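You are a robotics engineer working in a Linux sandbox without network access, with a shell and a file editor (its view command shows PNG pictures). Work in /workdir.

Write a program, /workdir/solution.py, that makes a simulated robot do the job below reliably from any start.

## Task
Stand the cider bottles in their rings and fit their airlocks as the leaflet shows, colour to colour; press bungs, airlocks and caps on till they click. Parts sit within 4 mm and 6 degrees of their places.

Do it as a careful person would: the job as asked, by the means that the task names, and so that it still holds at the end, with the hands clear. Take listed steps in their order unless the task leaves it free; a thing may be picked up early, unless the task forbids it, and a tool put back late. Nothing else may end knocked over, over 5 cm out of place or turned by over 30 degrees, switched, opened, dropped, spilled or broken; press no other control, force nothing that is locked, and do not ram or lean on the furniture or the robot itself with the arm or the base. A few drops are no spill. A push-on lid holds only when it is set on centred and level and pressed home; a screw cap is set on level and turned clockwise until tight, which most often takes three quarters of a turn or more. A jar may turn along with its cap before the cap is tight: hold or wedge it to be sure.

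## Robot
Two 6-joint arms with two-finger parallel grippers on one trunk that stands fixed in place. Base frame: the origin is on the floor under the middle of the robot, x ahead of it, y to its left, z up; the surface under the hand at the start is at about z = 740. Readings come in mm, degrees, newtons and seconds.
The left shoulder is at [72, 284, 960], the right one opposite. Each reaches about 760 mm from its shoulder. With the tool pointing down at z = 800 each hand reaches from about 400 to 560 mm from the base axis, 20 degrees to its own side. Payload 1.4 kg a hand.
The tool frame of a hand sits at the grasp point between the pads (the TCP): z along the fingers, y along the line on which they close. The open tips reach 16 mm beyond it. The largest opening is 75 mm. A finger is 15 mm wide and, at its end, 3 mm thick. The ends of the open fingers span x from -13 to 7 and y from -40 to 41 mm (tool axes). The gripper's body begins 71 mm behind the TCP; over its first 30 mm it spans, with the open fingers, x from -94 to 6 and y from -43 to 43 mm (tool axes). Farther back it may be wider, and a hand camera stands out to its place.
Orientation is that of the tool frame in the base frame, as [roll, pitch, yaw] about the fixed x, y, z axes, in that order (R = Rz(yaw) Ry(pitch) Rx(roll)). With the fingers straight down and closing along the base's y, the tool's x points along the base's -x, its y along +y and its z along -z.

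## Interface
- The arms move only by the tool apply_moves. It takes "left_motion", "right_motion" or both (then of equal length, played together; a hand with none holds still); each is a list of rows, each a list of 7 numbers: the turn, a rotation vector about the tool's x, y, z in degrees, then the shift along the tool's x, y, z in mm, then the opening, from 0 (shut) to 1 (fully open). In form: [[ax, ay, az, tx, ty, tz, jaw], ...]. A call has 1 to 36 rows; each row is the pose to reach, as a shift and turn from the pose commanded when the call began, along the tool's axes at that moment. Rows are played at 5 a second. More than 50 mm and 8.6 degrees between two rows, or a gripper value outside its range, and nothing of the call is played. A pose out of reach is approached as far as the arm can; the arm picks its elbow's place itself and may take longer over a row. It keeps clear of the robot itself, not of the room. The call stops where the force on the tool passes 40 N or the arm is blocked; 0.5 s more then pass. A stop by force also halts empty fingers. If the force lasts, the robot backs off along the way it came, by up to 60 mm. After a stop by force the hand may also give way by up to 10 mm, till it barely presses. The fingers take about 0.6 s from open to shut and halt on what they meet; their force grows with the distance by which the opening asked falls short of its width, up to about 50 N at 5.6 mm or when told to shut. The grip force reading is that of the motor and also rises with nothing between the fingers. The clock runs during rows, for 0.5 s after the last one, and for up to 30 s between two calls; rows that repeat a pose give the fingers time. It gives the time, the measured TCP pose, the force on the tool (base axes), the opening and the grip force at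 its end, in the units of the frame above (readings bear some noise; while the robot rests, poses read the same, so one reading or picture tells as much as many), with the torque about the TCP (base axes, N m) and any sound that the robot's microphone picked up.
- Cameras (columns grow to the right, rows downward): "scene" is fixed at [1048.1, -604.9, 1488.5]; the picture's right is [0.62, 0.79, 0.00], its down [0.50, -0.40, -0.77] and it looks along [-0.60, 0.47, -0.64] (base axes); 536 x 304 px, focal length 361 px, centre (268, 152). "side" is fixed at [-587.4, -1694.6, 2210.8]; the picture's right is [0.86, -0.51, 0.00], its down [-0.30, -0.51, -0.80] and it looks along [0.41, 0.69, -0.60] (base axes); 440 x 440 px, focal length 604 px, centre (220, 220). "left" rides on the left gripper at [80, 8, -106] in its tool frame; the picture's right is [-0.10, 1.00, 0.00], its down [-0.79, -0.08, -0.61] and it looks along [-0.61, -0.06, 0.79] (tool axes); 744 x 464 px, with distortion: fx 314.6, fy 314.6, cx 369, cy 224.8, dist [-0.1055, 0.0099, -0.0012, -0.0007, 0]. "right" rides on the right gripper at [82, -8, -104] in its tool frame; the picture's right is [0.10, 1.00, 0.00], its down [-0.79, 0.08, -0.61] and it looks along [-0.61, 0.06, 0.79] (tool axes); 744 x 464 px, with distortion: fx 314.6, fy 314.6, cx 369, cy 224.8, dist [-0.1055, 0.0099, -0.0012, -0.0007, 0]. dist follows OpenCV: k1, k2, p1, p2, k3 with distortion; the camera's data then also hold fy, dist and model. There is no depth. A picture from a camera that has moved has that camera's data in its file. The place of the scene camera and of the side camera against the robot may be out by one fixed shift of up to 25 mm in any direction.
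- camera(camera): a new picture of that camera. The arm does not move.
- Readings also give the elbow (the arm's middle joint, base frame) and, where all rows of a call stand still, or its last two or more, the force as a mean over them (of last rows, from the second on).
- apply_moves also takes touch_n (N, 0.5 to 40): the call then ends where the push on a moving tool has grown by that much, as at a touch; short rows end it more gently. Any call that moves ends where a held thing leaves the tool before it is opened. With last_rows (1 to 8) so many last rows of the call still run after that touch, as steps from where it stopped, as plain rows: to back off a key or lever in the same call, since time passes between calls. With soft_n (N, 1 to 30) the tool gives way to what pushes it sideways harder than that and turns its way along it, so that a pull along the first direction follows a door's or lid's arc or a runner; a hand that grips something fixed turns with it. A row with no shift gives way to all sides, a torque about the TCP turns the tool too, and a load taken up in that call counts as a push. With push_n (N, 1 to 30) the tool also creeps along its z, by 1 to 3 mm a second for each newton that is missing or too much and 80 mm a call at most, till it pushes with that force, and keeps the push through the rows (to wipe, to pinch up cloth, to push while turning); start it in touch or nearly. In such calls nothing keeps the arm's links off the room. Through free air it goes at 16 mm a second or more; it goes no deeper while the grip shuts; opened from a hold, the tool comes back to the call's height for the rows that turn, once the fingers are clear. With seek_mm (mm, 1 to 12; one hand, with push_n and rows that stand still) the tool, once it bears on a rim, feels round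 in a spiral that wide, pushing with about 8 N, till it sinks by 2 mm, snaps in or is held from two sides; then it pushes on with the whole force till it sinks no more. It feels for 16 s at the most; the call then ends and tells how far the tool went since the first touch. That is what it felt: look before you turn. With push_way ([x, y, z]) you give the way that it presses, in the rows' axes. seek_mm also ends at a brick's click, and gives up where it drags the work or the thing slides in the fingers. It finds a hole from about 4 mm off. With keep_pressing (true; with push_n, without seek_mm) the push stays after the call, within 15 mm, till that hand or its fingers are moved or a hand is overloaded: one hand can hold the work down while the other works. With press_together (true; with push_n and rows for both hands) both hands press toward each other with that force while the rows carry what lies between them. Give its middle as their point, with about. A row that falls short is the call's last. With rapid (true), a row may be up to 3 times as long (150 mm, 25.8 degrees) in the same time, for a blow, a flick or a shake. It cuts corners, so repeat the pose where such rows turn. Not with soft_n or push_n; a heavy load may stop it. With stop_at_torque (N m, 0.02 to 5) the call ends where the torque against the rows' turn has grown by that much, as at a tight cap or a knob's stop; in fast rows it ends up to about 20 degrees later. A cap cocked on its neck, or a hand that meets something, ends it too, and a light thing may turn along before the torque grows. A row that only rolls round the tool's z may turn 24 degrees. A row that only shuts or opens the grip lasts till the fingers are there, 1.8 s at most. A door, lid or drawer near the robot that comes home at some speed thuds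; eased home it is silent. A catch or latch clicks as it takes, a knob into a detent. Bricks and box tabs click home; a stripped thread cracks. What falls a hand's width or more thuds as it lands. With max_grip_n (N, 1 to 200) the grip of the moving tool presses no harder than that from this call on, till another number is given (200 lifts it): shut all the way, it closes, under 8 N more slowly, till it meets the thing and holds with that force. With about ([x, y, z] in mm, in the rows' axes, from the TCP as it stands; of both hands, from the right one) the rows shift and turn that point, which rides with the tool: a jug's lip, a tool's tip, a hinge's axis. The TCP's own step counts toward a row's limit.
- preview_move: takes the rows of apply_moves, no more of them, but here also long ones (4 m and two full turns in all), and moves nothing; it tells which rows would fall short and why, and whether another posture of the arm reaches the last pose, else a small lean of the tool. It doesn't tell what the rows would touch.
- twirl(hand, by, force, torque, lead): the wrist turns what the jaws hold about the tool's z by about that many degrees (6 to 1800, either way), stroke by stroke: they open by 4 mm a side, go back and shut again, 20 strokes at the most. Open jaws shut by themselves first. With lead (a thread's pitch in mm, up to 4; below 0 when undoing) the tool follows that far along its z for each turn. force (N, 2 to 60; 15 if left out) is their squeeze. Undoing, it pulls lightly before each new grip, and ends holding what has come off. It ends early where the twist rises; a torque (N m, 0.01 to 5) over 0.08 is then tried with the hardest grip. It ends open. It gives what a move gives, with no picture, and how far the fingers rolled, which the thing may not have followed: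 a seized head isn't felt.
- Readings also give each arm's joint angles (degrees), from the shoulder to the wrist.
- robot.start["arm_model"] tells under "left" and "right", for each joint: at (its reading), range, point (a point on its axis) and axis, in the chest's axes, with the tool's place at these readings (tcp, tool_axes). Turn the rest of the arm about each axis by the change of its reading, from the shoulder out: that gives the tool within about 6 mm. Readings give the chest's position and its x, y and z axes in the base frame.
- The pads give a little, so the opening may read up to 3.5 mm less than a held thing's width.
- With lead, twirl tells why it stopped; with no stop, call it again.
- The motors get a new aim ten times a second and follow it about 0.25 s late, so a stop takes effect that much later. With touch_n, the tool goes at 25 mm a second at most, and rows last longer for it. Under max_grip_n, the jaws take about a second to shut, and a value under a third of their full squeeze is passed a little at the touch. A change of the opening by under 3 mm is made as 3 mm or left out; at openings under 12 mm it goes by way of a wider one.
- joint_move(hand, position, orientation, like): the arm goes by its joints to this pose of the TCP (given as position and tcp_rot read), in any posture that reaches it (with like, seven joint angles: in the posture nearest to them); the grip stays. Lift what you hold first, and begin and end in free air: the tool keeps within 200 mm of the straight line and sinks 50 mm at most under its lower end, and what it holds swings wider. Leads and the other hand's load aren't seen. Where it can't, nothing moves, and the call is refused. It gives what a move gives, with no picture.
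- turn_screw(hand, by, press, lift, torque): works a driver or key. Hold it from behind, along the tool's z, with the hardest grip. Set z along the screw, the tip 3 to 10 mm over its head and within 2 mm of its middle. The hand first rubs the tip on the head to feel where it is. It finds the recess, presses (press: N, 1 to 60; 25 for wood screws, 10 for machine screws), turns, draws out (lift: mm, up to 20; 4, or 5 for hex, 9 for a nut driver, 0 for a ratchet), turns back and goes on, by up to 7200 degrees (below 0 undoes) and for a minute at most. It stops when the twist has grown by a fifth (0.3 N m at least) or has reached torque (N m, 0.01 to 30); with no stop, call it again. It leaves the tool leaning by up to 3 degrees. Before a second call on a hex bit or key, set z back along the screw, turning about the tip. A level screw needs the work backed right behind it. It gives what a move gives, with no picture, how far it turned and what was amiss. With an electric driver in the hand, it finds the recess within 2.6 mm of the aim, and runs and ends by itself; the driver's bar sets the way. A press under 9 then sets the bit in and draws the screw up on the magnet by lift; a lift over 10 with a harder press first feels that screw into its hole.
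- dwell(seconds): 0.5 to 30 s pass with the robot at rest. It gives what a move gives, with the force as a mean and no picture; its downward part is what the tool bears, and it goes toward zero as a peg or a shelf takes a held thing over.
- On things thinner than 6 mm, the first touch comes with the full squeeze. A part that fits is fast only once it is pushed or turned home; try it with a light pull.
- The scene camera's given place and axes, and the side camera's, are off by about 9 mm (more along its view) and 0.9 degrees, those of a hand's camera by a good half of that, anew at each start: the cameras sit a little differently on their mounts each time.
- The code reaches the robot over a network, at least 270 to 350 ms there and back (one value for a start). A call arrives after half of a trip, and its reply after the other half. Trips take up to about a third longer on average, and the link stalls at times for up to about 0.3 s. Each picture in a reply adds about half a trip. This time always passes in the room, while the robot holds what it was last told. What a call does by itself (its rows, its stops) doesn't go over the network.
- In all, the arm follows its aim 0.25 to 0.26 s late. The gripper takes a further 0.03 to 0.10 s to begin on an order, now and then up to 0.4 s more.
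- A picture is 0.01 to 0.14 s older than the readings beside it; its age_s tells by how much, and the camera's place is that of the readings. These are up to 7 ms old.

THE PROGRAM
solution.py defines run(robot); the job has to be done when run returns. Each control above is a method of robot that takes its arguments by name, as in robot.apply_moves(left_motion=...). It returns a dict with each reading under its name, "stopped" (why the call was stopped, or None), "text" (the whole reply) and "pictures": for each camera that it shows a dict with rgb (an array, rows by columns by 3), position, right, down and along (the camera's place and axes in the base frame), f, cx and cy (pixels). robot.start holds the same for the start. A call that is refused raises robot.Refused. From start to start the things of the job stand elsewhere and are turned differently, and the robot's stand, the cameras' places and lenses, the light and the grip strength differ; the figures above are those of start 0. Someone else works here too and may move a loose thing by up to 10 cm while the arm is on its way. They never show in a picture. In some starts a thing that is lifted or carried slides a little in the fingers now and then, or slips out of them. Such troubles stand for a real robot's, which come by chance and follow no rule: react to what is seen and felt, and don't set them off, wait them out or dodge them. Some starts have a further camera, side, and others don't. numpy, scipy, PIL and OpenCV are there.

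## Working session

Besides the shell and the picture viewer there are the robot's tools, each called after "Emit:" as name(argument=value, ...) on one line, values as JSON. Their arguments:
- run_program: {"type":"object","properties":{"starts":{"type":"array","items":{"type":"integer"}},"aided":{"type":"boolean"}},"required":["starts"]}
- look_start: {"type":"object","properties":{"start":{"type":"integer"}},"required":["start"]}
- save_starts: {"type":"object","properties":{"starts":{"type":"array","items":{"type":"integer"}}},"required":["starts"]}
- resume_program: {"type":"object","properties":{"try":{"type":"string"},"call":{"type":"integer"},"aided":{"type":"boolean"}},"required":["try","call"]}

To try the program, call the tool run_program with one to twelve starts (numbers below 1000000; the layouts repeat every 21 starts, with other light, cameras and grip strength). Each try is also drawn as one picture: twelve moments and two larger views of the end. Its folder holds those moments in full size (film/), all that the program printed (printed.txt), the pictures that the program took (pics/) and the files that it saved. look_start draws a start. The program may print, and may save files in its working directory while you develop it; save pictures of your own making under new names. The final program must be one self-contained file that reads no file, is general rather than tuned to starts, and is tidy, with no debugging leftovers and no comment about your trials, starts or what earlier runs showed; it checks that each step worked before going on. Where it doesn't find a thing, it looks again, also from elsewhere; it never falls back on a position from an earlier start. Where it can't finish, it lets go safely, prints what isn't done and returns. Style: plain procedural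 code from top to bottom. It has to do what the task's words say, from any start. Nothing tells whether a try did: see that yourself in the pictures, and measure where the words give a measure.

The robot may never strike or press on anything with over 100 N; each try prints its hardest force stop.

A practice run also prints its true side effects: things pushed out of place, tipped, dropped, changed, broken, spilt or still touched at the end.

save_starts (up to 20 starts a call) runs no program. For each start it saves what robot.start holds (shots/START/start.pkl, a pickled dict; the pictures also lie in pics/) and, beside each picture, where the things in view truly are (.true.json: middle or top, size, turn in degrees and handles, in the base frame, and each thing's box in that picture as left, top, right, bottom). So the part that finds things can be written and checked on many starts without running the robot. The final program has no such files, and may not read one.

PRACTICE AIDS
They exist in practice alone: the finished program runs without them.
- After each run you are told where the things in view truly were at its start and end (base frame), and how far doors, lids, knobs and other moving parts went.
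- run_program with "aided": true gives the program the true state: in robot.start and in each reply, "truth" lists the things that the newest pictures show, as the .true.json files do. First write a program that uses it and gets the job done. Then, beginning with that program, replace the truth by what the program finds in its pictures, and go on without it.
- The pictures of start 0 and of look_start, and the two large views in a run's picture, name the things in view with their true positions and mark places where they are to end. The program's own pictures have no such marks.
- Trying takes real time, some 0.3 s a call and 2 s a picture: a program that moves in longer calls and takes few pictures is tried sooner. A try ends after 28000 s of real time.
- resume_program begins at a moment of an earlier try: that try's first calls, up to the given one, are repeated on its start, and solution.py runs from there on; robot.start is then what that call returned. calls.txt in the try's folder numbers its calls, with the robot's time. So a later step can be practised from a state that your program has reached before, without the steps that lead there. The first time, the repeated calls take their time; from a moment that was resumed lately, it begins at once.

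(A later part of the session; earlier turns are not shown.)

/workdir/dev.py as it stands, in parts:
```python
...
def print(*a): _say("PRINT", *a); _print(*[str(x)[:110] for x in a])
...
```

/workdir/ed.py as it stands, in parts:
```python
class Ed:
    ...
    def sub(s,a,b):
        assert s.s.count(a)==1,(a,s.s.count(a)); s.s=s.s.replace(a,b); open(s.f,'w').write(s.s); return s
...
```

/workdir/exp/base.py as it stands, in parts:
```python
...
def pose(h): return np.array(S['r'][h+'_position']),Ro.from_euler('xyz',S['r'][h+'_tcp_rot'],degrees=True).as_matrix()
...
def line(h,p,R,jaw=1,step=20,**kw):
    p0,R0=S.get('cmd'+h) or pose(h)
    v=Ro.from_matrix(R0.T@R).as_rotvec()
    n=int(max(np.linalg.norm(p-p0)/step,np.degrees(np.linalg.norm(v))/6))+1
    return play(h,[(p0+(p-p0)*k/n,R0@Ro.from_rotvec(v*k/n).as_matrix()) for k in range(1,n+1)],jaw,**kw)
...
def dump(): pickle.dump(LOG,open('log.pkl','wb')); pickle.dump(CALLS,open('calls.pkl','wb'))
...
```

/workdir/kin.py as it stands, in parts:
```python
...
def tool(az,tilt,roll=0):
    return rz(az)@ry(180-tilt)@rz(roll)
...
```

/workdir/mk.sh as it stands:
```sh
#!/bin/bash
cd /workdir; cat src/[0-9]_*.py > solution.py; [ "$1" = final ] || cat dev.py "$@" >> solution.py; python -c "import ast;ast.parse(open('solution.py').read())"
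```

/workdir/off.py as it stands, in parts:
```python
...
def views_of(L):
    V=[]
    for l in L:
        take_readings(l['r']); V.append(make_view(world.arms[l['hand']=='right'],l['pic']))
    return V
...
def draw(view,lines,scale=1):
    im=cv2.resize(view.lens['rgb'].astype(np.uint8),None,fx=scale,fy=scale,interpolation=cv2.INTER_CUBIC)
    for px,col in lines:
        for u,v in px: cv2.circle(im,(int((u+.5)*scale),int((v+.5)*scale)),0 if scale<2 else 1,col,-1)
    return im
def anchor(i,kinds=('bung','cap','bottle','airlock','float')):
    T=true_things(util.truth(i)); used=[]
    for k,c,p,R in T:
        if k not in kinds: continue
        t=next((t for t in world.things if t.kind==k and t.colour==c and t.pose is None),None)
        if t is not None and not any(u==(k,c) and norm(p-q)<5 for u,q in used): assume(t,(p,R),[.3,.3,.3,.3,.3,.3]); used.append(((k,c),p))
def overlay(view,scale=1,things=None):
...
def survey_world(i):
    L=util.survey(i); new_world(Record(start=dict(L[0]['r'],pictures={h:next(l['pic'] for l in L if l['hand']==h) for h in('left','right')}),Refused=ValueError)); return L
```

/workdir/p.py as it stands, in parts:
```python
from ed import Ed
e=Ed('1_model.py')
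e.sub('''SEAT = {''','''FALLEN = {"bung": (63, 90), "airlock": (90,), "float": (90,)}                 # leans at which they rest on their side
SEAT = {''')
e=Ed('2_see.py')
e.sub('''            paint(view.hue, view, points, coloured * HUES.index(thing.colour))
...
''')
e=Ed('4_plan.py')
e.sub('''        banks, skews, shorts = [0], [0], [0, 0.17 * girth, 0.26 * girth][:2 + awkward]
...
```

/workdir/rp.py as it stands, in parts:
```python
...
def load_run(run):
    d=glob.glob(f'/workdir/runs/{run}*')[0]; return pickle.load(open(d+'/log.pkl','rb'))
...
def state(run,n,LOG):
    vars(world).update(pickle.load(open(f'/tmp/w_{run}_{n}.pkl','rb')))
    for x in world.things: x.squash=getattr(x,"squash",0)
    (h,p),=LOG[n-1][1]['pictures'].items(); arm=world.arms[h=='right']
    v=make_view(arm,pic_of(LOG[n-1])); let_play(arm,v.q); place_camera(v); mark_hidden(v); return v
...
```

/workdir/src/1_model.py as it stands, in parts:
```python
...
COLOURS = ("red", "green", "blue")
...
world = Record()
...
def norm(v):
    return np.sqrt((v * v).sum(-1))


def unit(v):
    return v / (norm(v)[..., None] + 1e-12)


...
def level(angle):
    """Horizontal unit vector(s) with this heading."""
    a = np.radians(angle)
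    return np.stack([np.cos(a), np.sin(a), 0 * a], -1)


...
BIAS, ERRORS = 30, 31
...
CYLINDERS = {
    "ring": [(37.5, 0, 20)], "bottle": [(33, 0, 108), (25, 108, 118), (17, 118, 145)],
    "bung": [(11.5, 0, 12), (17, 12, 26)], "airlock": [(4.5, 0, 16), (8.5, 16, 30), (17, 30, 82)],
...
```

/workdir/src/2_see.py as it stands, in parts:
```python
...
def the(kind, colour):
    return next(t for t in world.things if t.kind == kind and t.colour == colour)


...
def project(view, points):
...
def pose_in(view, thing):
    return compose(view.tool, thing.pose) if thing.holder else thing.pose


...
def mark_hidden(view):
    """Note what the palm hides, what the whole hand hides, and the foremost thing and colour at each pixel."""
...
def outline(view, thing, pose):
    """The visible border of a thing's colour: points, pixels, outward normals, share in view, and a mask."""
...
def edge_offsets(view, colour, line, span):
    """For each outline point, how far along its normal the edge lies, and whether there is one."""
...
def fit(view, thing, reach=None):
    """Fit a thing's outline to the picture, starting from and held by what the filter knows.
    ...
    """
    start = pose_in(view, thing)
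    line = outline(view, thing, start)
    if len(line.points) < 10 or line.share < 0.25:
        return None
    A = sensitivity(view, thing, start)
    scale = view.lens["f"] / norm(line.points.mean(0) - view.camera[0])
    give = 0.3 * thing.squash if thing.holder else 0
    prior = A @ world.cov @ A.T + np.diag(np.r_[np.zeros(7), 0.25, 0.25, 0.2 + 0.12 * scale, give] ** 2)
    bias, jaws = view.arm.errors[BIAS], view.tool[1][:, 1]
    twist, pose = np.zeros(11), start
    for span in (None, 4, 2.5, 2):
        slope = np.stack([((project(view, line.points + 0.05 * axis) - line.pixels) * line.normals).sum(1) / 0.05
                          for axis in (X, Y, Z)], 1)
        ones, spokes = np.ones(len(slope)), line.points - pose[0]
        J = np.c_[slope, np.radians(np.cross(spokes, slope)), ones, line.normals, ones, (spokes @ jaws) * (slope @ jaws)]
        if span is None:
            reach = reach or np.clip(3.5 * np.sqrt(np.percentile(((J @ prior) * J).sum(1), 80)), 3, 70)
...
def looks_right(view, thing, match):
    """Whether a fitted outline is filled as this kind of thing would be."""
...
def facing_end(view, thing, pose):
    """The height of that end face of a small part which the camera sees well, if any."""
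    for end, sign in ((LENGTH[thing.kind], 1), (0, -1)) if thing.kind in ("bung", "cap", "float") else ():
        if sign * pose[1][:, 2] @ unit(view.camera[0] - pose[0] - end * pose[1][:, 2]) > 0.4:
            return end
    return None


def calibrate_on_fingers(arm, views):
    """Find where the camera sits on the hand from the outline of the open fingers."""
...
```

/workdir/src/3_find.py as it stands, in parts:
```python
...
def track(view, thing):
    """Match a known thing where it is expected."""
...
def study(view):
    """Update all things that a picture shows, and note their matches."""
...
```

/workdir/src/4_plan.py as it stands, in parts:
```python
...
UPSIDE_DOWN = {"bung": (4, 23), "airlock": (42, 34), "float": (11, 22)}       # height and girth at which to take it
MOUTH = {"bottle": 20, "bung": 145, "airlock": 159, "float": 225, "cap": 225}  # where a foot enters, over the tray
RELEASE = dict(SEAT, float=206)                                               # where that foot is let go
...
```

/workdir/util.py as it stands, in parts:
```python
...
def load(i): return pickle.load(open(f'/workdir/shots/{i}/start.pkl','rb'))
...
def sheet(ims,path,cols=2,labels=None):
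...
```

```bash
cd /workdir && cat dev.py t32.py replay.py t31.py both.sh tr.sh; cat off.py | head -80
```

```text
# ======== development wrapper
import pickle as _pk, time as _time, traceback as _tb
_LOG, _TRACE = [], []
def _truth(thing):
    T = [t for t in (world.reply.get("truth") or []) if t["name"].split()[-1] == thing.kind and (thing.colour in ("white", "yellow") or t["name"].startswith(thing.colour))]
    if not T: return ""
    pose = compose(tool_pose(thing.holder), thing.pose) if thing.holder else thing.pose
    if pose is None: return " true%s" % [t["centre"] for t in T]
    c = middle_of(thing, pose); t = min(T, key=lambda t: norm(np.array(t["centre"]) - c))
    return " est%s t%.0f err%s t%s" % (c.round(1), between(pose[1][:, 2], Z), (c - t["centre"]).round(1), t["tilt"])
def _say(*a): _TRACE.append("%3d %6.1f " % (len(_LOG), world.reply["t"]) + " ".join(map(str, a)))
def _name(t): return t.kind[:3] + "-" + t.colour[0] if hasattr(t, "kind") else t.name if hasattr(t, "name") else ""
_ask = ask
_CAP = [1150, 16]
def ask(control, **kw):
    if len(_LOG) >= _CAP[0] or sum("PRINT" in x for x in _TRACE) > _CAP[1]: raise KeyError("dev cap")
    reply = _ask(control, **kw)
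    r = dict(reply); world.reply = {**world.reply, **r}
    r["pictures"] = {k: dict(p, rgb=cv2.imencode(".png", np.ascontiguousarray(p["rgb"]), [cv2.IMWRITE_PNG_COMPRESSION, 1])[1]) for k, p in (r.get("pictures") or {}).items()}
    _LOG.append((kw, r))
    if r.get("heard") or r.get("stopped"): _say("   HEARD/STOP", r.get("heard"), r.get("stopped"))
    return reply
def _wrap(name, after=None):
    f = globals()[name]
    def g(*a, **k):
        if not after: _say(name, *[_name(x) for x in a], a[1].info.round() if name == "pick" else "")
        r = f(*a, **k)
        if after: _say("  ", name, after(r, *a))
        return r
    globals()[name] = g
for _n in ("inspect", "tow", "pick", "put_down", "insert", "press", "search", "recover", "survey"): _wrap(_n)
_fits = {}
_fit = fit
def fit(view, thing, reach=None):
    m = _fit(view, thing, reach); _fits[thing.slot] = m; return m
def _m(t): m = t.seen or _fits.get(t.slot); return "[%.2f n%d s%.1f]" % (m.score, m.count, m.surprise) if m else "[none]"
_wrap("look", lambda r, arm, *w: " | ".join(_name(t) + ("" if t.seen else " UNSEEN") + _m(t) + _truth(t) for t in w))
_wrap("settle", lambda r, arm, pose, *a: "miss%s trim%s" % ((tool_pose(arm)[0] - pose[0]).round(1), arm.trim.round(1)))
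for _n in ("dip", "hook_on"): _wrap(_n, lambda r, arm, mouth, R: "%s %s" % ((mouth - foot_of(arm))[2] > 2, (foot_of(arm) - mouth).round(1)))
_wrap("sink", lambda r, *a: r); _wrap("find_slid", lambda r, v, t: "%s %s" % (r and round(r.score, 2), _truth(t)))
_wrap("shows_float", lambda r, v, b: "%s %s" % (r, sample(v.rgb, project(v, on_axis(b, 221) + np.outer([4, 0], unit((b.pose[0] - v.camera[0]) * [1, 1, 0])) - np.outer([0, 25], Z))).round().tolist())); _wrap("find_askew", lambda r, v, t: "%s %s" % (bool(r), _truth(t)))
_wrap("set_jaws", lambda r, arm, *a: "w%.1f f%.1f" % (arm.width, world.reply[arm.name + "_finger_force"]))
_wrap("push_until_click", lambda r, *a: r)
_wrap("locate", lambda r, t, *a: "%s %s %s" % (_name(t), r and round(r.score, 2), _truth(t)))
_print = print
def print(*a): _say("PRINT", *a); _print(*[str(x)[:110] for x in a])
_run = run
def run(robot):
    t0 = _time.process_time(); np.set_printoptions(suppress=True, linewidth=200)
    start = dict(robot.start, pictures={k: dict(p, rgb=None) for k, p in robot.start["pictures"].items()}); world.reply = robot.start
    try: _run(robot)
    except Exception: _print(_tb.format_exc()[-900:] if 'dev cap' not in _tb.format_exc()[-30:] else 'DEV CAP')
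    _print("calls %d pics %d t %.0f cpu %.0f" % (len(_LOG), sum("camera" in k for k, _ in _LOG), world.reply["t"], _time.process_time() - t0))
    open("trace.txt", "w").write("\n".join(_TRACE) + "\n"); _pk.dump((start, _LOG), open("log.pkl", "wb"))
"""t32.py RUN:n:kind ... study + locate with the current source"""
from rp import *
logs={}
for a in sys.argv[1:]:
    run,n,kind=a.split(':'); n=int(n); LOG=logs.get(run) or load_run(run)[1]; logs[run]=LOG
    v=state(run,n,LOG); t=min((t for t in world.things if t.kind==kind and t.pose),key=lambda t:norm(pose_in(v,t)[0]-v.tool[0]))
    t0=time.time(); loosen(t,[1,1,0,0,0,0]); study(v); t1=time.time()-t0; m=t.seen; end=facing_end(v,t,t.pose)
    s=f'{a} seen {m and (round(m.score,2),int(m.count),round(m.line.share,2))} end {end} {t1:.2f}s others {[(o.kind[:3],round(o.seen.score,2)) for o in world.things if o.seen and o is not t and o.seen.score<.8]}'
    m=locate(t,[v],middle_of(t)); print(s,'| locate',m and (round(m.score,2),middle_of(t).round(),t.pose[1][:,2].round(2),t.ends_known))
"""python replay.py RUN n1 n2 ... : replays a run's own program on its log; pickles the world just before calls n (1-based) are answered"""
import sys,glob,pickle,cv2,os,copy
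d=glob.glob(f'/workdir/runs/{sys.argv[1]}*')[0]; stops=sorted(map(int,sys.argv[2:]))
start,LOG=pickle.load(open(d+'/log.pkl','rb'))
src=open(d+'/solution.py').read().split('# ======== development wrapper')[0]
G={'__name__':'__main__'}; exec(compile(src,'sol','exec'),G); Record=G['Record']
class Done(BaseException): pass
class Rb:
    class Refused(Exception): pass
    n=0
    def call(s,**kw):
        s.n+=1
        if s.n in stops:
            w=G['world']; pickle.dump({k:v for k,v in vars(w).items() if k!='robot'},open(f'/tmp/w_{sys.argv[1]}_{s.n}.pkl','wb'))
            if s.n==stops[-1]: raise Done
        k,r=LOG[s.n-1]; assert set(k)==set(kw),(s.n,set(k),set(kw))
        return dict(r,pictures={h:dict(p,rgb=cv2.imdecode(p['rgb'],cv2.IMREAD_UNCHANGED)) for h,p in r['pictures'].items()})
    camera=apply_moves=call
rb=Rb(); rb.start=start
try: G['run'](rb)
except Done: pass
"""t31.py RUN:n:x,y,z ... zoomed crops round a point (given camera pose), no replay needed"""
from rp import *
ims=[];logs={}
for a in sys.argv[1:]:
    run,n,pt=a.split(':'); n=int(n); LOG=logs.get(run) or load_run(run)[1]; logs[run]=LOG
    pic=pic_of(LOG[n-1]); v=Record(lens=pic,camera=given_pose(pic)); P=np.array(eval(pt),float)
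    u,w=project(v,P[None])[0].astype(int); h=int(np.clip(55*315/norm(P-v.camera[0]),30,150))
    im=cv2.copyMakeBorder(pic['rgb'],200,200,200,200,0)[w+200-h:w+200+h,u+200-h:u+200+h]
    ims.append(cv2.resize(im,(300,300),interpolation=cv2.INTER_CUBIC))
util.sheet(ims,'view/a.png',min(4,len(ims)))
export OMP_NUM_THREADS=1 OPENBLAS_NUM_THREADS=1; python $1 0 1 2 3 4 5 6 7 8 9 10 > o1 2>&1 & python $1 11 12 13 14 15 16 17 18 19 20 >o2 2>&1; wait; cat o1 o2
#!/bin/bash
# tr.sh RUNDIRPREFIX from to
awk -v a=$2 -v b=$3 '$1>=a && $1<=b' /workdir/runs/$1*/trace.txt | sed -E 's/ est\[[^]]*\]//g; s/ +/ /g; s/\[ /[/g; s/\. / /g' | cut -c1-170
import sys, glob, time, pickle
import util
for f in sorted(glob.glob('/workdir/src/[0-9]_*.py')): exec(compile(open(f).read(),f,'exec'))
np.set_printoptions(precision=2,suppress=True,linewidth=190)
def views_of(L):
    V=[]
    for l in L:
        take_readings(l['r']); V.append(make_view(world.arms[l['hand']=='right'],l['pic']))
    return V
def true_things(T):
    out=[]
    for t in T:
        w=t['name'].split(); kind=w[-1]; colour={'float':'white','rack':'yellow'}.get(kind,w[0]); c=np.array(t['centre'],float)
        if kind=='airlock': R=turn(Z*(t['yaw']+90))@turn(Y*-t['tilt']); p=c-41*R[:,2]
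        else: R=turn(Z*t['yaw']); p=c.copy(); p[2]=t['foot_top_z'][0]
        out.append((kind,colour,p,R))
    return out
def draw(view,lines,scale=1):
    im=cv2.resize(view.lens['rgb'].astype(np.uint8),None,fx=scale,fy=scale,interpolation=cv2.INTER_CUBIC)
    for px,col in lines:
        for u,v in px: cv2.circle(im,(int((u+.5)*scale),int((v+.5)*scale)),0 if scale<2 else 1,col,-1)
    return im
def anchor(i,kinds=('bung','cap','bottle','airlock','float')):
    T=true_things(util.truth(i)); used=[]
    for k,c,p,R in T:
        if k not in kinds: continue
        t=next((t for t in world.things if t.kind==k and t.colour==c and t.pose is None),None)
        if t is not None and not any(u==(k,c) and norm(p-q)<5 for u,q in used): assume(t,(p,R),[.3,.3,.3,.3,.3,.3]); used.append(((k,c),p))
def overlay(view,scale=1,things=None):
    place_camera(view); mark_hidden(view); lines=[]
    for t in things or world.things:
        if t.pose:
            l=outline(view,t,pose_in(view,t))
            if len(l.points):
                o,f=edge_offsets(view,t.colour,l,2); g=f&(abs(o)<1)
                lines+=[(l.pixels[g],(255,255,0)),(l.pixels[~g],(255,0,255))]
    im=draw(view,lines,scale)
    for c in cv2.findContours(view.behind_hand,cv2.RETR_LIST,cv2.CHAIN_APPROX_NONE)[0]: cv2.polylines(im,[c*scale],True,(0,255,255))
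    return im
def load_map(i):
    world.arms,world.things,world.cov,world.leaflet=pickle.load(open(f'/workdir/maps/{i}.pkl','rb'))
    for k,c,p,R in true_things(util.truth(i)):
        if k in('cap','bottle') and the(k,c).pose is None: the(k,c).pose=(p,R)

def survey_world(i):
    L=util.survey(i); new_world(Record(start=dict(L[0]['r'],pictures={h:next(l['pic'] for l in L if l['hand']==h) for h in('left','right')}),Refused=ValueError)); return L
```

```bash
cd /workdir && cat rp.py t29.py; ls /tmp/w_* | head -40; cat exp/tumble.py; head -60 runs/027_start44/trace.txt | cut -c1-170 | tail -30
```

```text
from off import *
import off
def load_run(run):
    d=glob.glob(f'/workdir/runs/{run}*')[0]; return pickle.load(open(d+'/log.pkl','rb'))
def pic_of(entry):
    (k,p),=entry[1]['pictures'].items(); return dict(p,rgb=cv2.imdecode(p['rgb'],cv2.IMREAD_UNCHANGED))
def state(run,n,LOG):
    vars(world).update(pickle.load(open(f'/tmp/w_{run}_{n}.pkl','rb')))
    for x in world.things: x.squash=getattr(x,"squash",0)
    (h,p),=LOG[n-1][1]['pictures'].items(); arm=world.arms[h=='right']
    v=make_view(arm,pic_of(LOG[n-1])); let_play(arm,v.q); place_camera(v); mark_hidden(v); return v
if __name__=='__main__':
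    start,LOG=load_run(sys.argv[1]); n=list(map(int,sys.argv[2:]))
    util.sheet([pic_of(LOG[k-1])['rgb'] for k in n],'view/a.png',2,n)
"""t29.py RUN:n ... overlays after the study of picture n"""
from rp import *
ims=[]
for a in sys.argv[1:]:
    run,n=a.split(':'); n=int(n); start,LOG=load_run(run); v=state(run,n,LOG); study(v)
    im=overlay(v,3); ims.append(im[0:1150,780:1450].copy())
util.sheet(ims,'view/a.png',3)
/tmp/w_021_186.pkl
/tmp/w_021_189.pkl
/tmp/w_021_192.pkl
/tmp/w_021_202.pkl
/tmp/w_021_215.pkl
/tmp/w_021_239.pkl
/tmp/w_021_257.pkl
/tmp/w_021_39.pkl
/tmp/w_021_54.pkl
/tmp/w_022_284.pkl
/tmp/w_022_287.pkl
/tmp/w_022_290.pkl
/tmp/w_022_368.pkl
/tmp/w_022_439.pkl
/tmp/w_022_468.pkl
/tmp/w_022_472.pkl
/tmp/w_022_475.pkl
/tmp/w_022_493.pkl
/tmp/w_022_496.pkl
/tmp/w_022_499.pkl
/tmp/w_022_503.pkl
/tmp/w_022_515.pkl
/tmp/w_022_518.pkl
/tmp/w_022_521.pkl
/tmp/w_022_528.pkl
/tmp/w_022_543.pkl
/tmp/w_022_546.pkl
/tmp/w_022_549.pkl
/tmp/w_022_560.pkl
/tmp/w_022_587.pkl
/tmp/w_022_609.pkl
/tmp/w_025_start128_421.pkl
/tmp/w_025_start128_431.pkl
/tmp/w_025_start128_52.pkl
/tmp/w_025_start131_515.pkl
/tmp/w_025_start132_41.pkl
/tmp/w_025_start132_42.pkl
/tmp/w_025_start132_43.pkl
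/tmp/w_025_start132_44.pkl
/tmp/w_025_start132_45.pkl
_ways = ways_to_rest
def _lay(thing, leans, tilts):
    global ways_to_rest
    opts = [g for g in any_grasps(thing, scene(thing)) if tilts(g)]
    g = first_open(thing, opts, scene(thing)); pick(thing, g)
    ways_to_rest = lambda t: [w for w in _ways(t) if w[0] in leans]
    try: put_down(g.arm)
    finally: ways_to_rest = _ways
def _run(robot):
    new_world(robot); survey()
    far = [t for t in loose_things() if t.pose and t.kind in ("cap", "bung") and norm((t.pose[0] - nearest_arm(t.pose[0]).base)[:2]) > 683]
    if far:
        t = far[0]
        for k in range(4):
            w = towing(t, scene(t)) if t.pose else None
            attempt((lambda t: tow(t, *w)) if w and k == 0 else relay if t.pose else search, t)
            if t.laid_ready: break
        return
    for kind in ("float", "bung"):
        t = min((t for t in loose_things() if t.kind == kind and t.pose), key=lambda t: abs(norm((t.pose[0] - nearest_arm(t.pose[0]).base)[:2]) - 480))
        attempt(lambda t: _lay(t, (90, -90), lambda g: g.info[1] >= 46), t)
        if kind == "float":
            for sign in (1, -1):
                az = heading(-sign * t.pose[1][:, 2]); _say("END", sign)
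                attempt(lambda t: look_at(middle_of(t) + sign * 22 * t.pose[1][:, 2], az, t), t)
            attempt(lambda t: _lay(t, (180,), lambda g: -34 < wrap(upright_tilt(g.held[1][:, 2]) + 180) < 54), t)
            _say("INV"); attempt(lambda t: look_at(middle_of(t), heading(middle_of(t) - nearest_arm(t.pose[0]).base), t), t)
        for k in range(4):
            if t.pose and t.pose[1][2, 2] > 0.9 and not t.holder: break
            attempt(relay if t.pose and not t.holder else (lambda t: put_down(t.holder)) if t.holder else search, t)
        if t.pose: attempt(lambda t: look_at(middle_of(t), heading(middle_of(t) - nearest_arm(t.pose[0]).base), t), t)
  0    0.0 survey 
 37   75.2    locate rin-r 0.97 
 37   75.2    locate rin-g 0.89 
 37   75.2    locate rin-b 0.9 
 37   75.2    locate bot-r 0.83  est[656.6 568.1 812.6] t0 err[4.6 2.1 0.6] t0
 37   75.2    locate bot-g 0.91  est[316.9 296.7 813.2] t0 err[ 1.9 -0.3  1.2] t0
 37   75.2    locate bot-b 0.97  est[379.3 570.2 813. ] t1 err[ 4.3 -1.8  1. ] t0
 37   75.2    locate air-r 0.88  est[637.4 153.1 758.2] t90 err[ 2.4 -1.9  1.2] t90
 37   75.2    locate air-g 1.0  est[ 638.7 -223.   758. ] t90 err[ 0.7 -3.   1. ] t90
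 37   75.2    locate air-b 0.94  est[411.9 201.9 756.7] t92 err[ 2.9 -1.1 -0.3] t91
 37   75.2    locate rac-y 0.98  est[611.2  -2.1 755.2] t0 err[ 1.2 -2.1  0.2] t0
 37   75.2    locate flo-w 0.94  est[588.4 266.7 762.1] t0 err[ 3.4 -2.3  0.1] t0
 37   75.2    locate flo-w 1.0  est[417.1 120.5 762.8] t0 err[ 2.1 -1.5  0.8] t0
 37   75.2    locate flo-w None  true[[710.0, 194.0, 762.0], [415.0, 122.0, 762.0], [585.0, 269.0, 762.0]]
 51  121.4    locate flo-w None  true[[710.0, 194.0, 762.0], [415.0, 122.0, 762.0], [585.0, 269.0, 762.0]]
 66  159.7    locate flo-w 1.0  est[709.9 190.8 763.2] t0 err[-0.1 -3.2  1.2] t0
 66  159.7 pick flo-w  [-4. 46.  0.  0. 33. 22.  0.]
 69  167.5    locate cap-b None  true[[645.0, 331.0, 747.0]]
 69  167.5    locate air-r None  true[[635.0, 155.0, 757.0]]
 69  167.5    locate rac-y None  true[[610.0, 0.0, 755.0]]
 69  167.5    look flo-w[0.80 n66 s1.1] est[583.8 267.  762.1] t0 err[-1.2 -2.   0.1] t0
 71  170.2    locate cap-b None  true[[645.0, 331.0, 747.0]]
 71  170.2    locate rac-y None  true[[610.0, 0.0, 755.0]]
 71  170.2    locate flo-w None  true[[710.0, 194.0, 762.0], [415.0, 122.0, 762.0], [585.0, 269.0, 762.0]]
 71  170.2    look flo-w UNSEEN[0.40 n33 s2.4] est[583.4 266.8 762.2] t0 err[-1.6 -2.2  0.2] t0
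 71  170.2 PRINT white float: it is not where it was
 71  170.2 recover 
```

```bash
cd /workdir && cat > t33.py <<'E'
from rp import *
run,n=sys.argv[1].split(':'); n=int(n); start,LOG=load_run(run); v=state(run,n,LOG)
t=min((t for t in world.things if t.kind=='float' and t.pose),key=lambda t:norm(pose_in(v,t)[0]-v.tool[0]))
print(t.pose[0], v.camera[0])
l=outline(v,t,t.pose); print(l.share,len(l.points))
m=fit(v,t); print(m and (m.score,m.count,m.surprise,looks_right(v,t,m)))
a=overlay(v,1); b=cv2.applyColorMap(np.clip(v.nearest/2,0,255).astype(np.uint8),cv2.COLORMAP_JET)
util.sheet([a,b],'view/a.png',2)
E
python t33.py 027_start44:69
```

```text
[588.44 266.43 740.13] [422.   285.52 863.85]
0.8518518518518519 69
(np.float64(0.9850746268656716), np.int64(66), np.float64(1.499670493539628), np.True_)
```

View /workdir/view/a.png

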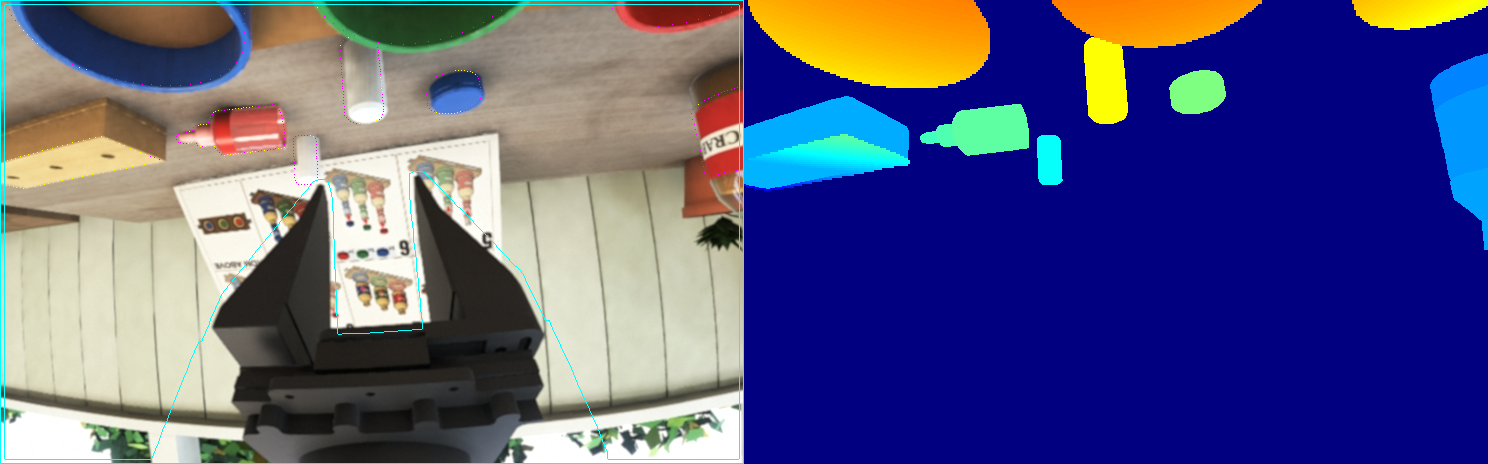

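```bash
cd /workdir && cat > t34.py <<'E'
from rp import *
run,n=sys.argv[1].split(':'); n=int(n); start,LOG=load_run(run); v=state(run,n,LOG)
for t in world.things:
    if t.pose and t.holder in (None,v.arm):
        m=fit(v,t); 
        if m: print(t.kind,t.colour,t.pose[0].round(),'%.2f n%d s%.1f sh%.2f'%(m.score,m.count,m.surprise,m.line.share), looks_right(v,t,m), facing_end(v,t,m.pose))
        track(v,t)
E
python t34.py 027_start44:69; python t32.py 027_start44:69:float
```

```text
ring red [503. 398. 759.] 1.00 n10 s2.5 sh0.44 False None
ring green [503. 298. 759.] 1.00 n21 s2.8 sh0.84 False None
ring blue [502. 198. 760.] 0.97 n39 s3.0 sh0.89 True None
bottle red [658. 564. 740.] 0.86 n32 s2.8 sh0.41 True None
cap blue [648. 328. 739.] 1.00 n56 s6.0 sh1.00 True 14
airlock red [630. 112. 759.] 0.77 n74 s6.7 sh1.00 True None
rack yellow [611.  -2. 740.] 1.00 n65 s7.2 sh0.92 True None
float white [588. 266. 740.] 0.99 n67 s8.0 sh0.85 True 44
float white [710. 191. 741.] 0.60 n24 s3.4 sh0.89 True None
027_start44:69:float seen None end 44 0.07s others [('flo', np.float64(0.6))] | locate None
```

```bash
cd /workdir && cat > t35.py <<'E'
from rp import *
run,n=sys.argv[1].split(':'); n=int(n); start,LOG=load_run(run); v=state(run,n,LOG)
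for t in sorted(world.things,key=lambda t:t.kind=='ring'):
    if t.pose and t.holder in (None,v.arm):
        m=fit(v,t); 
        if m: print(t.kind,t.colour,t.pose[0].round(1),'%.2f n%d s%.1f sh%.2f'%(m.score,m.count,m.surprise,m.line.share), looks_right(v,t,m), (m.pose[0]-t.pose[0]).round(1))
        if t.kind!='ring': track(v,t)
im=overlay(v,2); util.sheet([im[:420]],'view/a.png',1)
print([ (t['name'],t['centre'],t['size']) for t in start['truth'] if 'ring' in t['name']])
E
python t35.py 027_start44:69
```

```text
bottle red [657.5 564.4 740.2] 0.87 n33 s2.6 sh0.42 True [0.5 3.2 1.9]
cap blue [648.4 327.9 739.5] 1.00 n56 s0.8 sh1.00 True [-0.4 -0.3 -0.2]
airlock red [629.6 112.1 758.5] 0.68 n66 s2.9 sh1.00 True [-1.2 -0.3  0.5]
rack yellow [611.3  -2.4 739.9] 1.00 n65 s4.0 sh0.92 True [ 0.4 -0.1  1.1]
float white [588.5 266.5 740.1] 0.97 n67 s1.7 sh0.85 True [ 0.1 -0.  -0.3]
float white [709.9 190.7 741.1] 0.65 n26 s2.4 sh0.89 True [0.5 0.4 0.3]
ring red [503.1 398.  759.1] 0.00 n0 s0.9 sh0.44 False [ 0.1 -0.1  0. ]
ring blue [501.5 198.1 759.6] 0.25 n10 s3.2 sh0.87 True [-0.3 -0.1  0.6]
[]
```

View /workdir/view/a.png

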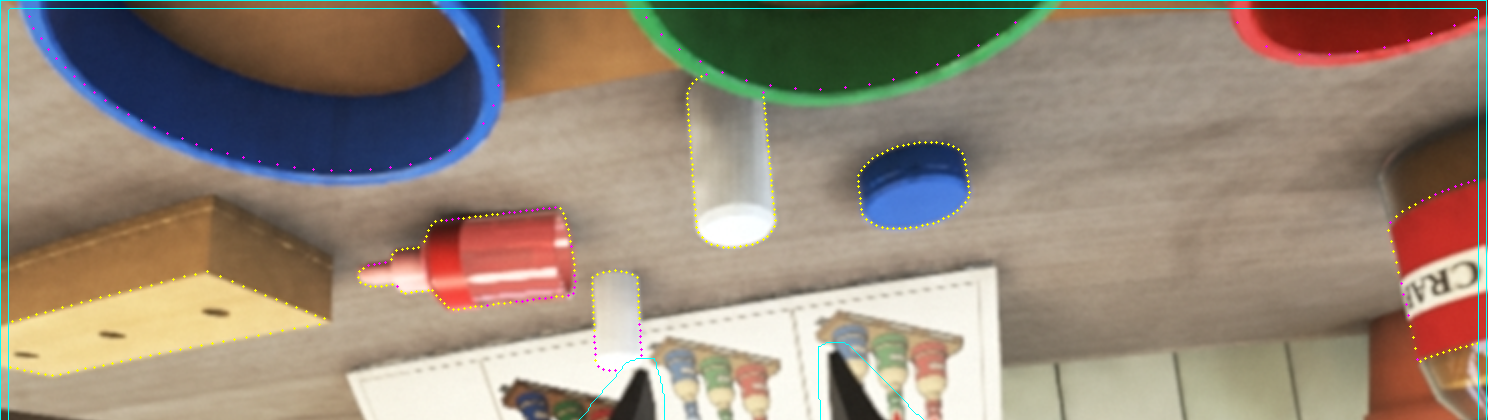

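```bash
cd /workdir && python - <<'E'
import json,glob
f=sorted(glob.glob('shots/2/pics/*.true.json'))[0]
T=json.load(open(f))
T=T if isinstance(T,list) else T.get('things',T)
for t in T: print({k:v for k,v in t.items() if k not in('box',)} if any(w in t['name'] for w in('tray','ring','rack')) else t['name'])
E
cat shape1.py | head -50
```

```text
red trial bottle
airlock float
green trial bottle
airlock float
blue trial bottle
airlock float
red bung
red airlock
red airlock cap
green bung
green airlock
green airlock cap
blue bung
blue airlock
blue airlock cap
"""collect linearised shape systems while replaying a run"""
import sys,glob,pickle,cv2,numpy as np
d=glob.glob(f'/workdir/runs/{sys.argv[1]}*')[0]
start,LOG=pickle.load(open(d+'/log.pkl','rb'))
src=open(d+'/solution.py').read().split('# ======== development wrapper')[0]
G={'__name__':'__main__'}; exec(compile(src,'sol','exec'),G); globals().update({k:v for k,v in G.items() if k[0]!='_'})
class Done(BaseException): pass
class Rb:
    class Refused(Exception): pass
    n=0
    def call(s,**kw):
        s.n+=1
        if s.n>len(LOG): raise Done
        k,r=LOG[s.n-1]; assert set(k)==set(kw)
        return dict(r,pictures={h:dict(p,rgb=cv2.imdecode(p['rgb'],cv2.IMREAD_UNCHANGED)) for h,p in r['pictures'].items()})
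    camera=apply_moves=call
OUT=[]; o_track=G['track']
def track(view,thing):
    m=o_track(view,thing)
    if m and thing.kind in('airlock','cap','float','bung','bottle') and rb.n>40:
        pose=pose_in(view,thing); dist=norm(middle_of(thing,pose)-view.camera[0])
        if dist<(330 if thing.kind=='bottle' else 210):
            line=outline(view,thing,pose)
            if len(line.points)>20 and line.share>0.5:
                off,found=edge_offsets(view,thing.colour,line,5)
                slope=np.stack([((project(view,line.points+0.05*a)-line.pixels)*line.normals).sum(1)/0.05 for a in(X,Y,Z)],1)
                OUT.append(dict(n=rb.n,kind=thing.kind,colour=thing.colour,stack=list(thing.stack),held=bool(thing.holder),dist=dist,loc=(line.points-pose[0])@pose[1],slope=slope@pose[1],off=off,found=found,cam=(view.camera[0]-pose[0])@pose[1],squash=thing.squash))
    return m
G['track']=track; G['print']=lambda *a:None
rb=Rb(); rb.start=start
try: G['run'](rb)
except Done: pass
pickle.dump(OUT,open(f'/tmp/shape_{sys.argv[1]}.pkl','wb')); print(len(OUT))
```

```bash
cd /workdir && cat > t36.py <<'E'
from rp import *
from scipy.optimize import least_squares
run,n=sys.argv[1].split(':'); n=int(n); start,LOG=load_run(run); v=state(run,n,LOG)
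for t in world.things:
    if t.pose and t.kind!='ring': track(v,t)
t=the('ring',sys.argv[2]); c=t.pose[0].copy(); c[2]=760
lines=[]
for r,h,col in eval(sys.argv[3]):
    lines.append((project(v,c+r*level(np.arange(0,360,4.))+h*Z),col))
im=draw(v,lines,3); util.sheet([im[:400,:1700]],'view/a.png',1); print(v.camera[0])
E
python t36.py 027_start44:69 blue "[(35,0,(0,255,255)),(35,22,(255,255,255)),(37.5,20,(255,0,255)),(37.5,22,(255,255,0)),(37.5,24,(255,0,0)),(37.5,0,(0,255,0))]"
```

```text
[421.94 284.22 863.65]
```

View /workdir/view/a.png

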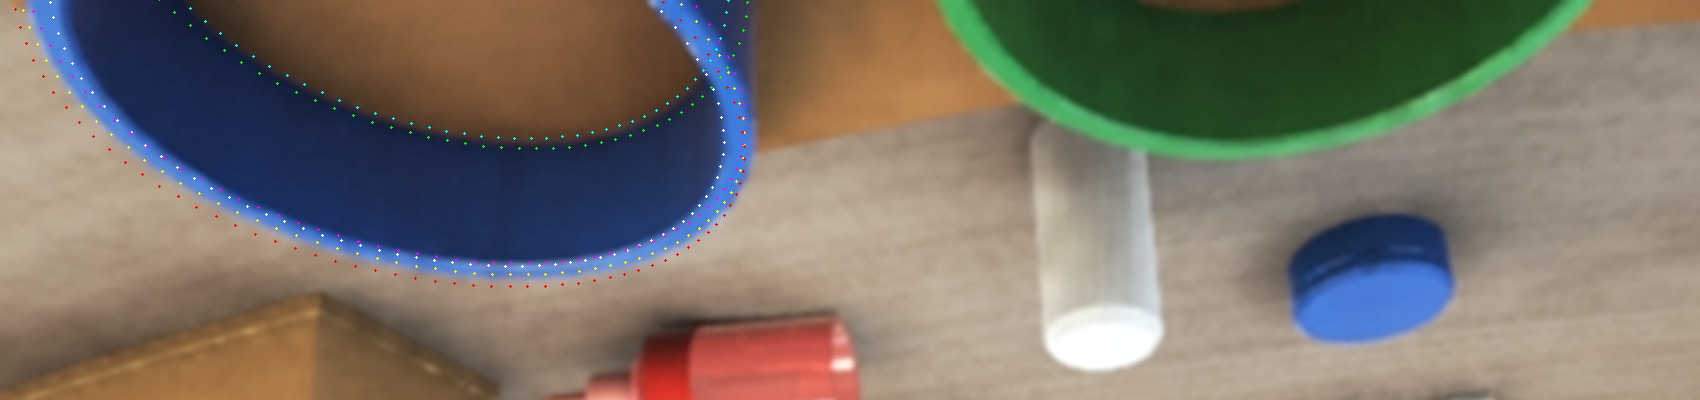

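```bash
cd /workdir && cat > t37.py <<'E'
from rp import *
rows=[];R_=[]
for i in map(int,sys.argv[1:]):
    L=survey_world(i); V=views_of(L)
    for arm in world.arms: calibrate_on_fingers(arm,[v for v in V if v.arm is arm])
    m=pickle.load(open(f'maps/{i}.pkl','rb'))
    anchor(i,('bung','cap','bottle','float'))
    for _ in range(2):
        for v in V: study(v)
    for c in COLOURS:
        t=the('ring',c); p=next(x for x in m[1] if x.kind=='ring' and x.colour==c).pose
        if p is None: continue
        t.pose=(np.r_[p[0][:2],760],np.eye(3))
    data={c:[] for c in COLOURS}
    for v in V:
        rings=[(the('ring',c),the('ring',c).pose) for c in COLOURS]
        for t,p in rings: t.pose=None
        study(v)
        for t,p in rings: t.pose=p
        mark_hidden(v)
        for t,p in rings:
            if p is None: continue
            l=outline(v,t,p)
            if len(l.points)<25 or l.share<.8: continue
            off,f=edge_offsets(v,t.colour,l,6)
            slope=np.stack([((project(v,l.points+0.05*a)-l.pixels)*l.normals).sum(1)/0.05 for a in(X,Y,Z)],1)
            loc=l.points-p[0]; rad=(unit(loc*[1,1,0])*slope).sum(1); s=loc[:,2]/20
            data[t.colour].append(np.c_[slope[:,:2],rad,slope[:,2]*s,slope[:,2]*(1-s),off-v.arm.errors[BIAS]][f])
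    for c in COLOURS:
        if data[c]:
            D=np.vstack(data[c]); w=np.ones(len(D))
            for _ in range(5):
                x=np.linalg.lstsq(D[:,:5]*w[:,None],D[:,5]*w,rcond=None)[0]; r=D[:,5]-D[:,:5]@x; w=1/np.sqrt(1+(r/.7)**2)
            R_.append(x); print(i,c,x.round(2),len(data[c]),np.median(abs(r)).round(2))
print(np.median(R_,0))
E
python t37.py 0 2 3 6 7 9 2>&1 | tail -22
```

```text
0 red [ 1.2   0.2   0.2  -3.35 -1.14] 13 0.36
0 green [ 1.6   0.53 -0.52 -1.9  -1.52] 12 0.39
0 blue [ 2.58  0.66  0.49 -2.77 -0.15] 10 0.35
2 red [ 1.22 -0.04 -0.42 -1.26 -1.18] 7 0.34
2 green [ 1.    0.17 -0.68 -1.03 -0.76] 12 0.42
2 blue [ 2.04  0.26 -0.13 -1.35 -0.12] 11 0.38
3 red [ 0.27 -0.44 -0.04 -2.07 -1.35] 14 0.35
3 green [ 0.35 -0.08 -0.37 -2.1  -1.38] 15 0.37
3 blue [ 0.95 -0.09  0.1  -1.51 -0.45] 10 0.26
6 red [ 2.28 -0.52 -0.06 -2.11 -0.93] 13 0.33
6 green [ 2.   -0.56 -0.31 -1.61 -1.14] 11 0.37
6 blue [ 2.06 -0.32  0.03 -1.54 -0.19] 12 0.32
7 red [-1.73 -2.68 -1.18 -1.5  -2.37] 5 0.31
7 green [-1.69 -1.59 -0.54 -1.77 -0.76] 7 0.38
7 blue [-0.01 -0.85  0.18 -2.32 -0.1 ] 11 0.37
9 red [-0.62 -0.1  -0.43 -0.9  -1.67] 7 0.35
9 green [ 0.12  0.48 -0.51 -1.57 -1.51] 13 0.33
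9 blue [ 0.93  0.7   0.1  -1.45 -0.48] 11 0.22
[ 0.98 -0.08 -0.22 -1.59 -1.03]
```

```bash
cd /workdir && python - <<'E'
from ed import Ed
e=Ed('2_see.py')
e.sub('''    prior = A @ world.cov @ A.T + np.diag(np.r_[np.zeros(7), 0.25, 0.25, 0.2 + 0.12 * scale, give] ** 2)
''','''    own = np.array([0.25, 0.25, 0.2 + 0.12 * scale]) + scale * {"ring": 1.0, "rack": 0.5}.get(thing.kind, 0)
    prior = A @ world.cov @ A.T + np.diag(np.r_[np.zeros(7), own, give] ** 2)
''')
e=Ed('1_model.py')
e.sub('"ring": [(37.5, 0, 20)]','"ring": [(38, 0, 22)]')
e=Ed('4_plan.py')
e.sub('MOUTH = {"bottle": 20,','MOUTH = {"bottle": 21,')
E
cat ed.py; python t34.py 027_start44:69; python t32.py 027_start44:69:float
cat > replay.py <<'E'
"""python replay.py RUN n1 n2 ... : replays a run's own program on its log; pickles the world just before calls n (1-based) are answered"""
import sys,glob,pickle,cv2,os,copy
d=glob.glob(f'/workdir/runs/{sys.argv[1]}*')[0]; stops=sorted(map(int,sys.argv[2:]))
start,LOG=pickle.load(open(d+'/log.pkl','rb'))
src=open(d+'/solution.py').read()
G={'__name__':'__main__'}; exec(compile(src,'sol','exec'),G); Record=G['Record']; G['_print']=lambda *a:None
class Done(BaseException): pass
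class Rb:
    class Refused(Exception): pass
    n=0
    def call(s,**kw):
        s.n+=1
        if s.n in stops:
            w=G['world']; pickle.dump({k:v for k,v in vars(w).items() if k not in('robot','reply')},open(f'/tmp/w_{sys.argv[1]}_{s.n}.pkl','wb'))
            if s.n==stops[-1]: raise Done
        if s.n>len(LOG): print('past end'); raise Done
        k,r=LOG[s.n-1]
        if set(k)!=set(kw): print('diverged',s.n); raise Done
        return dict(r,pictures={h:dict(p,rgb=cv2.imdecode(p['rgb'],cv2.IMREAD_UNCHANGED)) for h,p in r['pictures'].items()})
    camera=apply_moves=call
rb=Rb(); rb.start=start; os.chdir('/tmp')
try: G['run'](rb)
except Done: pass
E
export OMP_NUM_THREADS=1; (python replay.py 027_start44 71 & python replay.py 027_start49 39 41 59 63; wait; python replay.py 027_start45 59 64 & python replay.py 027_start22 45; wait;  python replay.py 027_start43 44); ls /tmp/w_027*
```

```text
class Ed:
    def __init__(s,f): s.f='/workdir/src/'+f; s.s=open(s.f).read()
    def sub(s,a,b):
        assert s.s.count(a)==1,(a,s.s.count(a)); s.s=s.s.replace(a,b); open(s.f,'w').write(s.s); return s
    def span(s,a,b,new):
        i=s.s.index(a); j=s.s.index(b,i) if b else len(s.s); s.s=s.s[:i]+new+s.s[j:]; open(s.f,'w').write(s.s); return s
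ring red [503. 398. 759.] 0.10 n1 s0.3 sh0.44 False None
ring green [503. 298. 759.] 0.20 n4 s1.3 sh0.83 False None
ring blue [502. 198. 760.] 0.25 n10 s1.0 sh0.87 True None
bottle red [658. 564. 740.] 0.87 n33 s2.6 sh0.42 True None
cap blue [648. 328. 739.] 1.00 n56 s0.8 sh1.00 True 14
airlock red [630. 112. 758.] 0.68 n66 s2.9 sh1.00 True None
rack yellow [611.  -2. 740.] 1.00 n64 s2.6 sh0.90 True None
float white [588. 266. 740.] 0.99 n68 s1.2 sh0.85 True 44
float white [710. 191. 741.] 0.65 n26 s2.8 sh0.89 True None
027_start44:69:float seen (np.float64(0.99), 66, np.float64(0.83)) end 44 0.07s others [('air', np.float64(0.65)), ('flo', np.float64(0.65))] | locate None
/tmp/w_027_start22_45.pkl
/tmp/w_027_start43_44.pkl
/tmp/w_027_start44_69.pkl
/tmp/w_027_start44_71.pkl
/tmp/w_027_start45_59.pkl
/tmp/w_027_start45_64.pkl
/tmp/w_027_start49_39.pkl
/tmp/w_027_start49_41.pkl
/tmp/w_027_start49_59.pkl
/tmp/w_027_start49_63.pkl
```

```bash
cd /workdir && python t32.py 027_start44:69:float 027_start44:71:float 027_start49:39:float 027_start49:41:float 027_start49:59:float 027_start49:63:float 027_start45:59:float 027_start45:64:float 027_start22:45:bung 027_start43:44:bung 2>&1 | sed 's/np.float64//g' | cut -c1-220
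```

```text
027_start44:69:float seen ((0.99), 66, (0.83)) end 44 0.07s others [('air', (0.65)), ('flo', (0.65))] | locate None
027_start44:71:float seen ((0.85), 45, (0.59)) end None 0.07s others [('rin', (0.63)), ('air', (0.72))] | locate None
027_start49:39:float seen ((0.95), 54, (0.71)) end 44 0.07s others [('rin', (0.7)), ('bot', (0.75)), ('bot', (0.77))] | locate ((1.0), array([558., 166., 762.]), array([-0.,  0.,  1.]), True)
027_start49:41:float seen ((0.92), 48, (0.58)) end None 0.08s others [('rin', (0.61))] | locate None
027_start49:59:float seen ((1.0), 55, (1.0)) end 44 0.08s others [('rin', (0.62))] | locate ((0.73), array([373., 131., 754.]), array([ 0.72, -0.67, -0.2 ]), True)
027_start49:63:float seen ((0.93), 50, (1.0)) end 0 0.08s others [('air', (0.71)), ('flo', (0.75))] | locate ((0.91), array([359., 144., 753.]), array([-0.71,  0.7 , -0.09]), True)
027_start45:59:float seen ((0.98), 58, (1.0)) end 44 0.05s others [('rin', (0.53))] | locate None
027_start45:64:float seen ((0.82), 46, (1.0)) end 0 0.06s others [] | locate ((0.77), array([434., 110., 753.]), array([-0.09, -1.  ,  0.03]), False)
027_start22:45:bung seen None end 26 0.03s others [('rac', (0.79))] | locate ((0.93), array([ 715., -140.,  754.]), array([-0.82, -0.26,  0.5 ]), True)
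027_start43:44:bung seen None end 26 0.03s others [('rac', (0.67))] | locate ((1.0), array([ 714., -132.,  754.]), array([-0.87, -0.07,  0.49]), True)
```

```bash
cd /workdir && export OMP_NUM_THREADS=1 OPENBLAS_NUM_THREADS=1; nproc; (timeout 500 python mock.py 1 14 > o1 2>&1 & timeout 500 python mock.py 18 20 > o2 2>&1; wait); cat o1 o2 | cut -c1-260 | tail -12; bash mk.sh; wc -l solution.py
```

```text
1
L1 bun-r:r28> bot-g:l36 bot-b:l36 bot-r:l36 bun-r:l16 bun-g:r52~15> bun-g:l16 bun-b:r40 air-r:r16> air-r:l-24 air-g:r-16 air-b:r16> air-b:l-24 flo-w:l56 flo-w:l50 flo-w:l36 cap-b:r46 cap-r:l24 cap-g:l42 OK | 417c 2635r 118p 31s
L14 cap-b:l32> bot-b:l36 bot-r:l36 bot-g:l36 bun-r:l50 bun-g:l28 bun-b:l16 air-r:l40b-10s-30h56> air-r:l-20 air-g:r16> air-g:l-24 air-b:l16> air-b:l-24 flo-w:l20 flo-w:l32 flo-w:l24 cap-b:l24 cap-g:l20 cap-r:l20 OK | 405c 2382r 118p 36s
L18 TOWcap[-46.  35.  44.][-37. -33.  -0.] cap-g:r28> air-g:l32> bot-g:l36 bot-b:r36 bot-r:l36 bun-b:r28 bun-r:r16> bun-r:l16 bun-g:r38 air-g:r-24 air-r:r16> air-r:l-24 air-b:r-24 flo-w:r40> flo-w:l28 flo-w:l36 flo-w:l40 cap-g:l28 cap-r:r48> cap-r:l28 cap-b:r3
L20 bot-b:l38 bot-r:l36 bot-g:r36 bun-g:r42 bun-r:r38 bun-b:r20 air-r:r16b10s0h72> air-r:l-24 air-g:r16> air-g:l-24 air-b:r16> air-b:r-24 flo-w:r56 flo-w:l54 flo-w:r32 cap-b:r28 cap-r:l28 cap-g:r36 OK | 400c 2575r 114p 25s
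2107 solution.py
```

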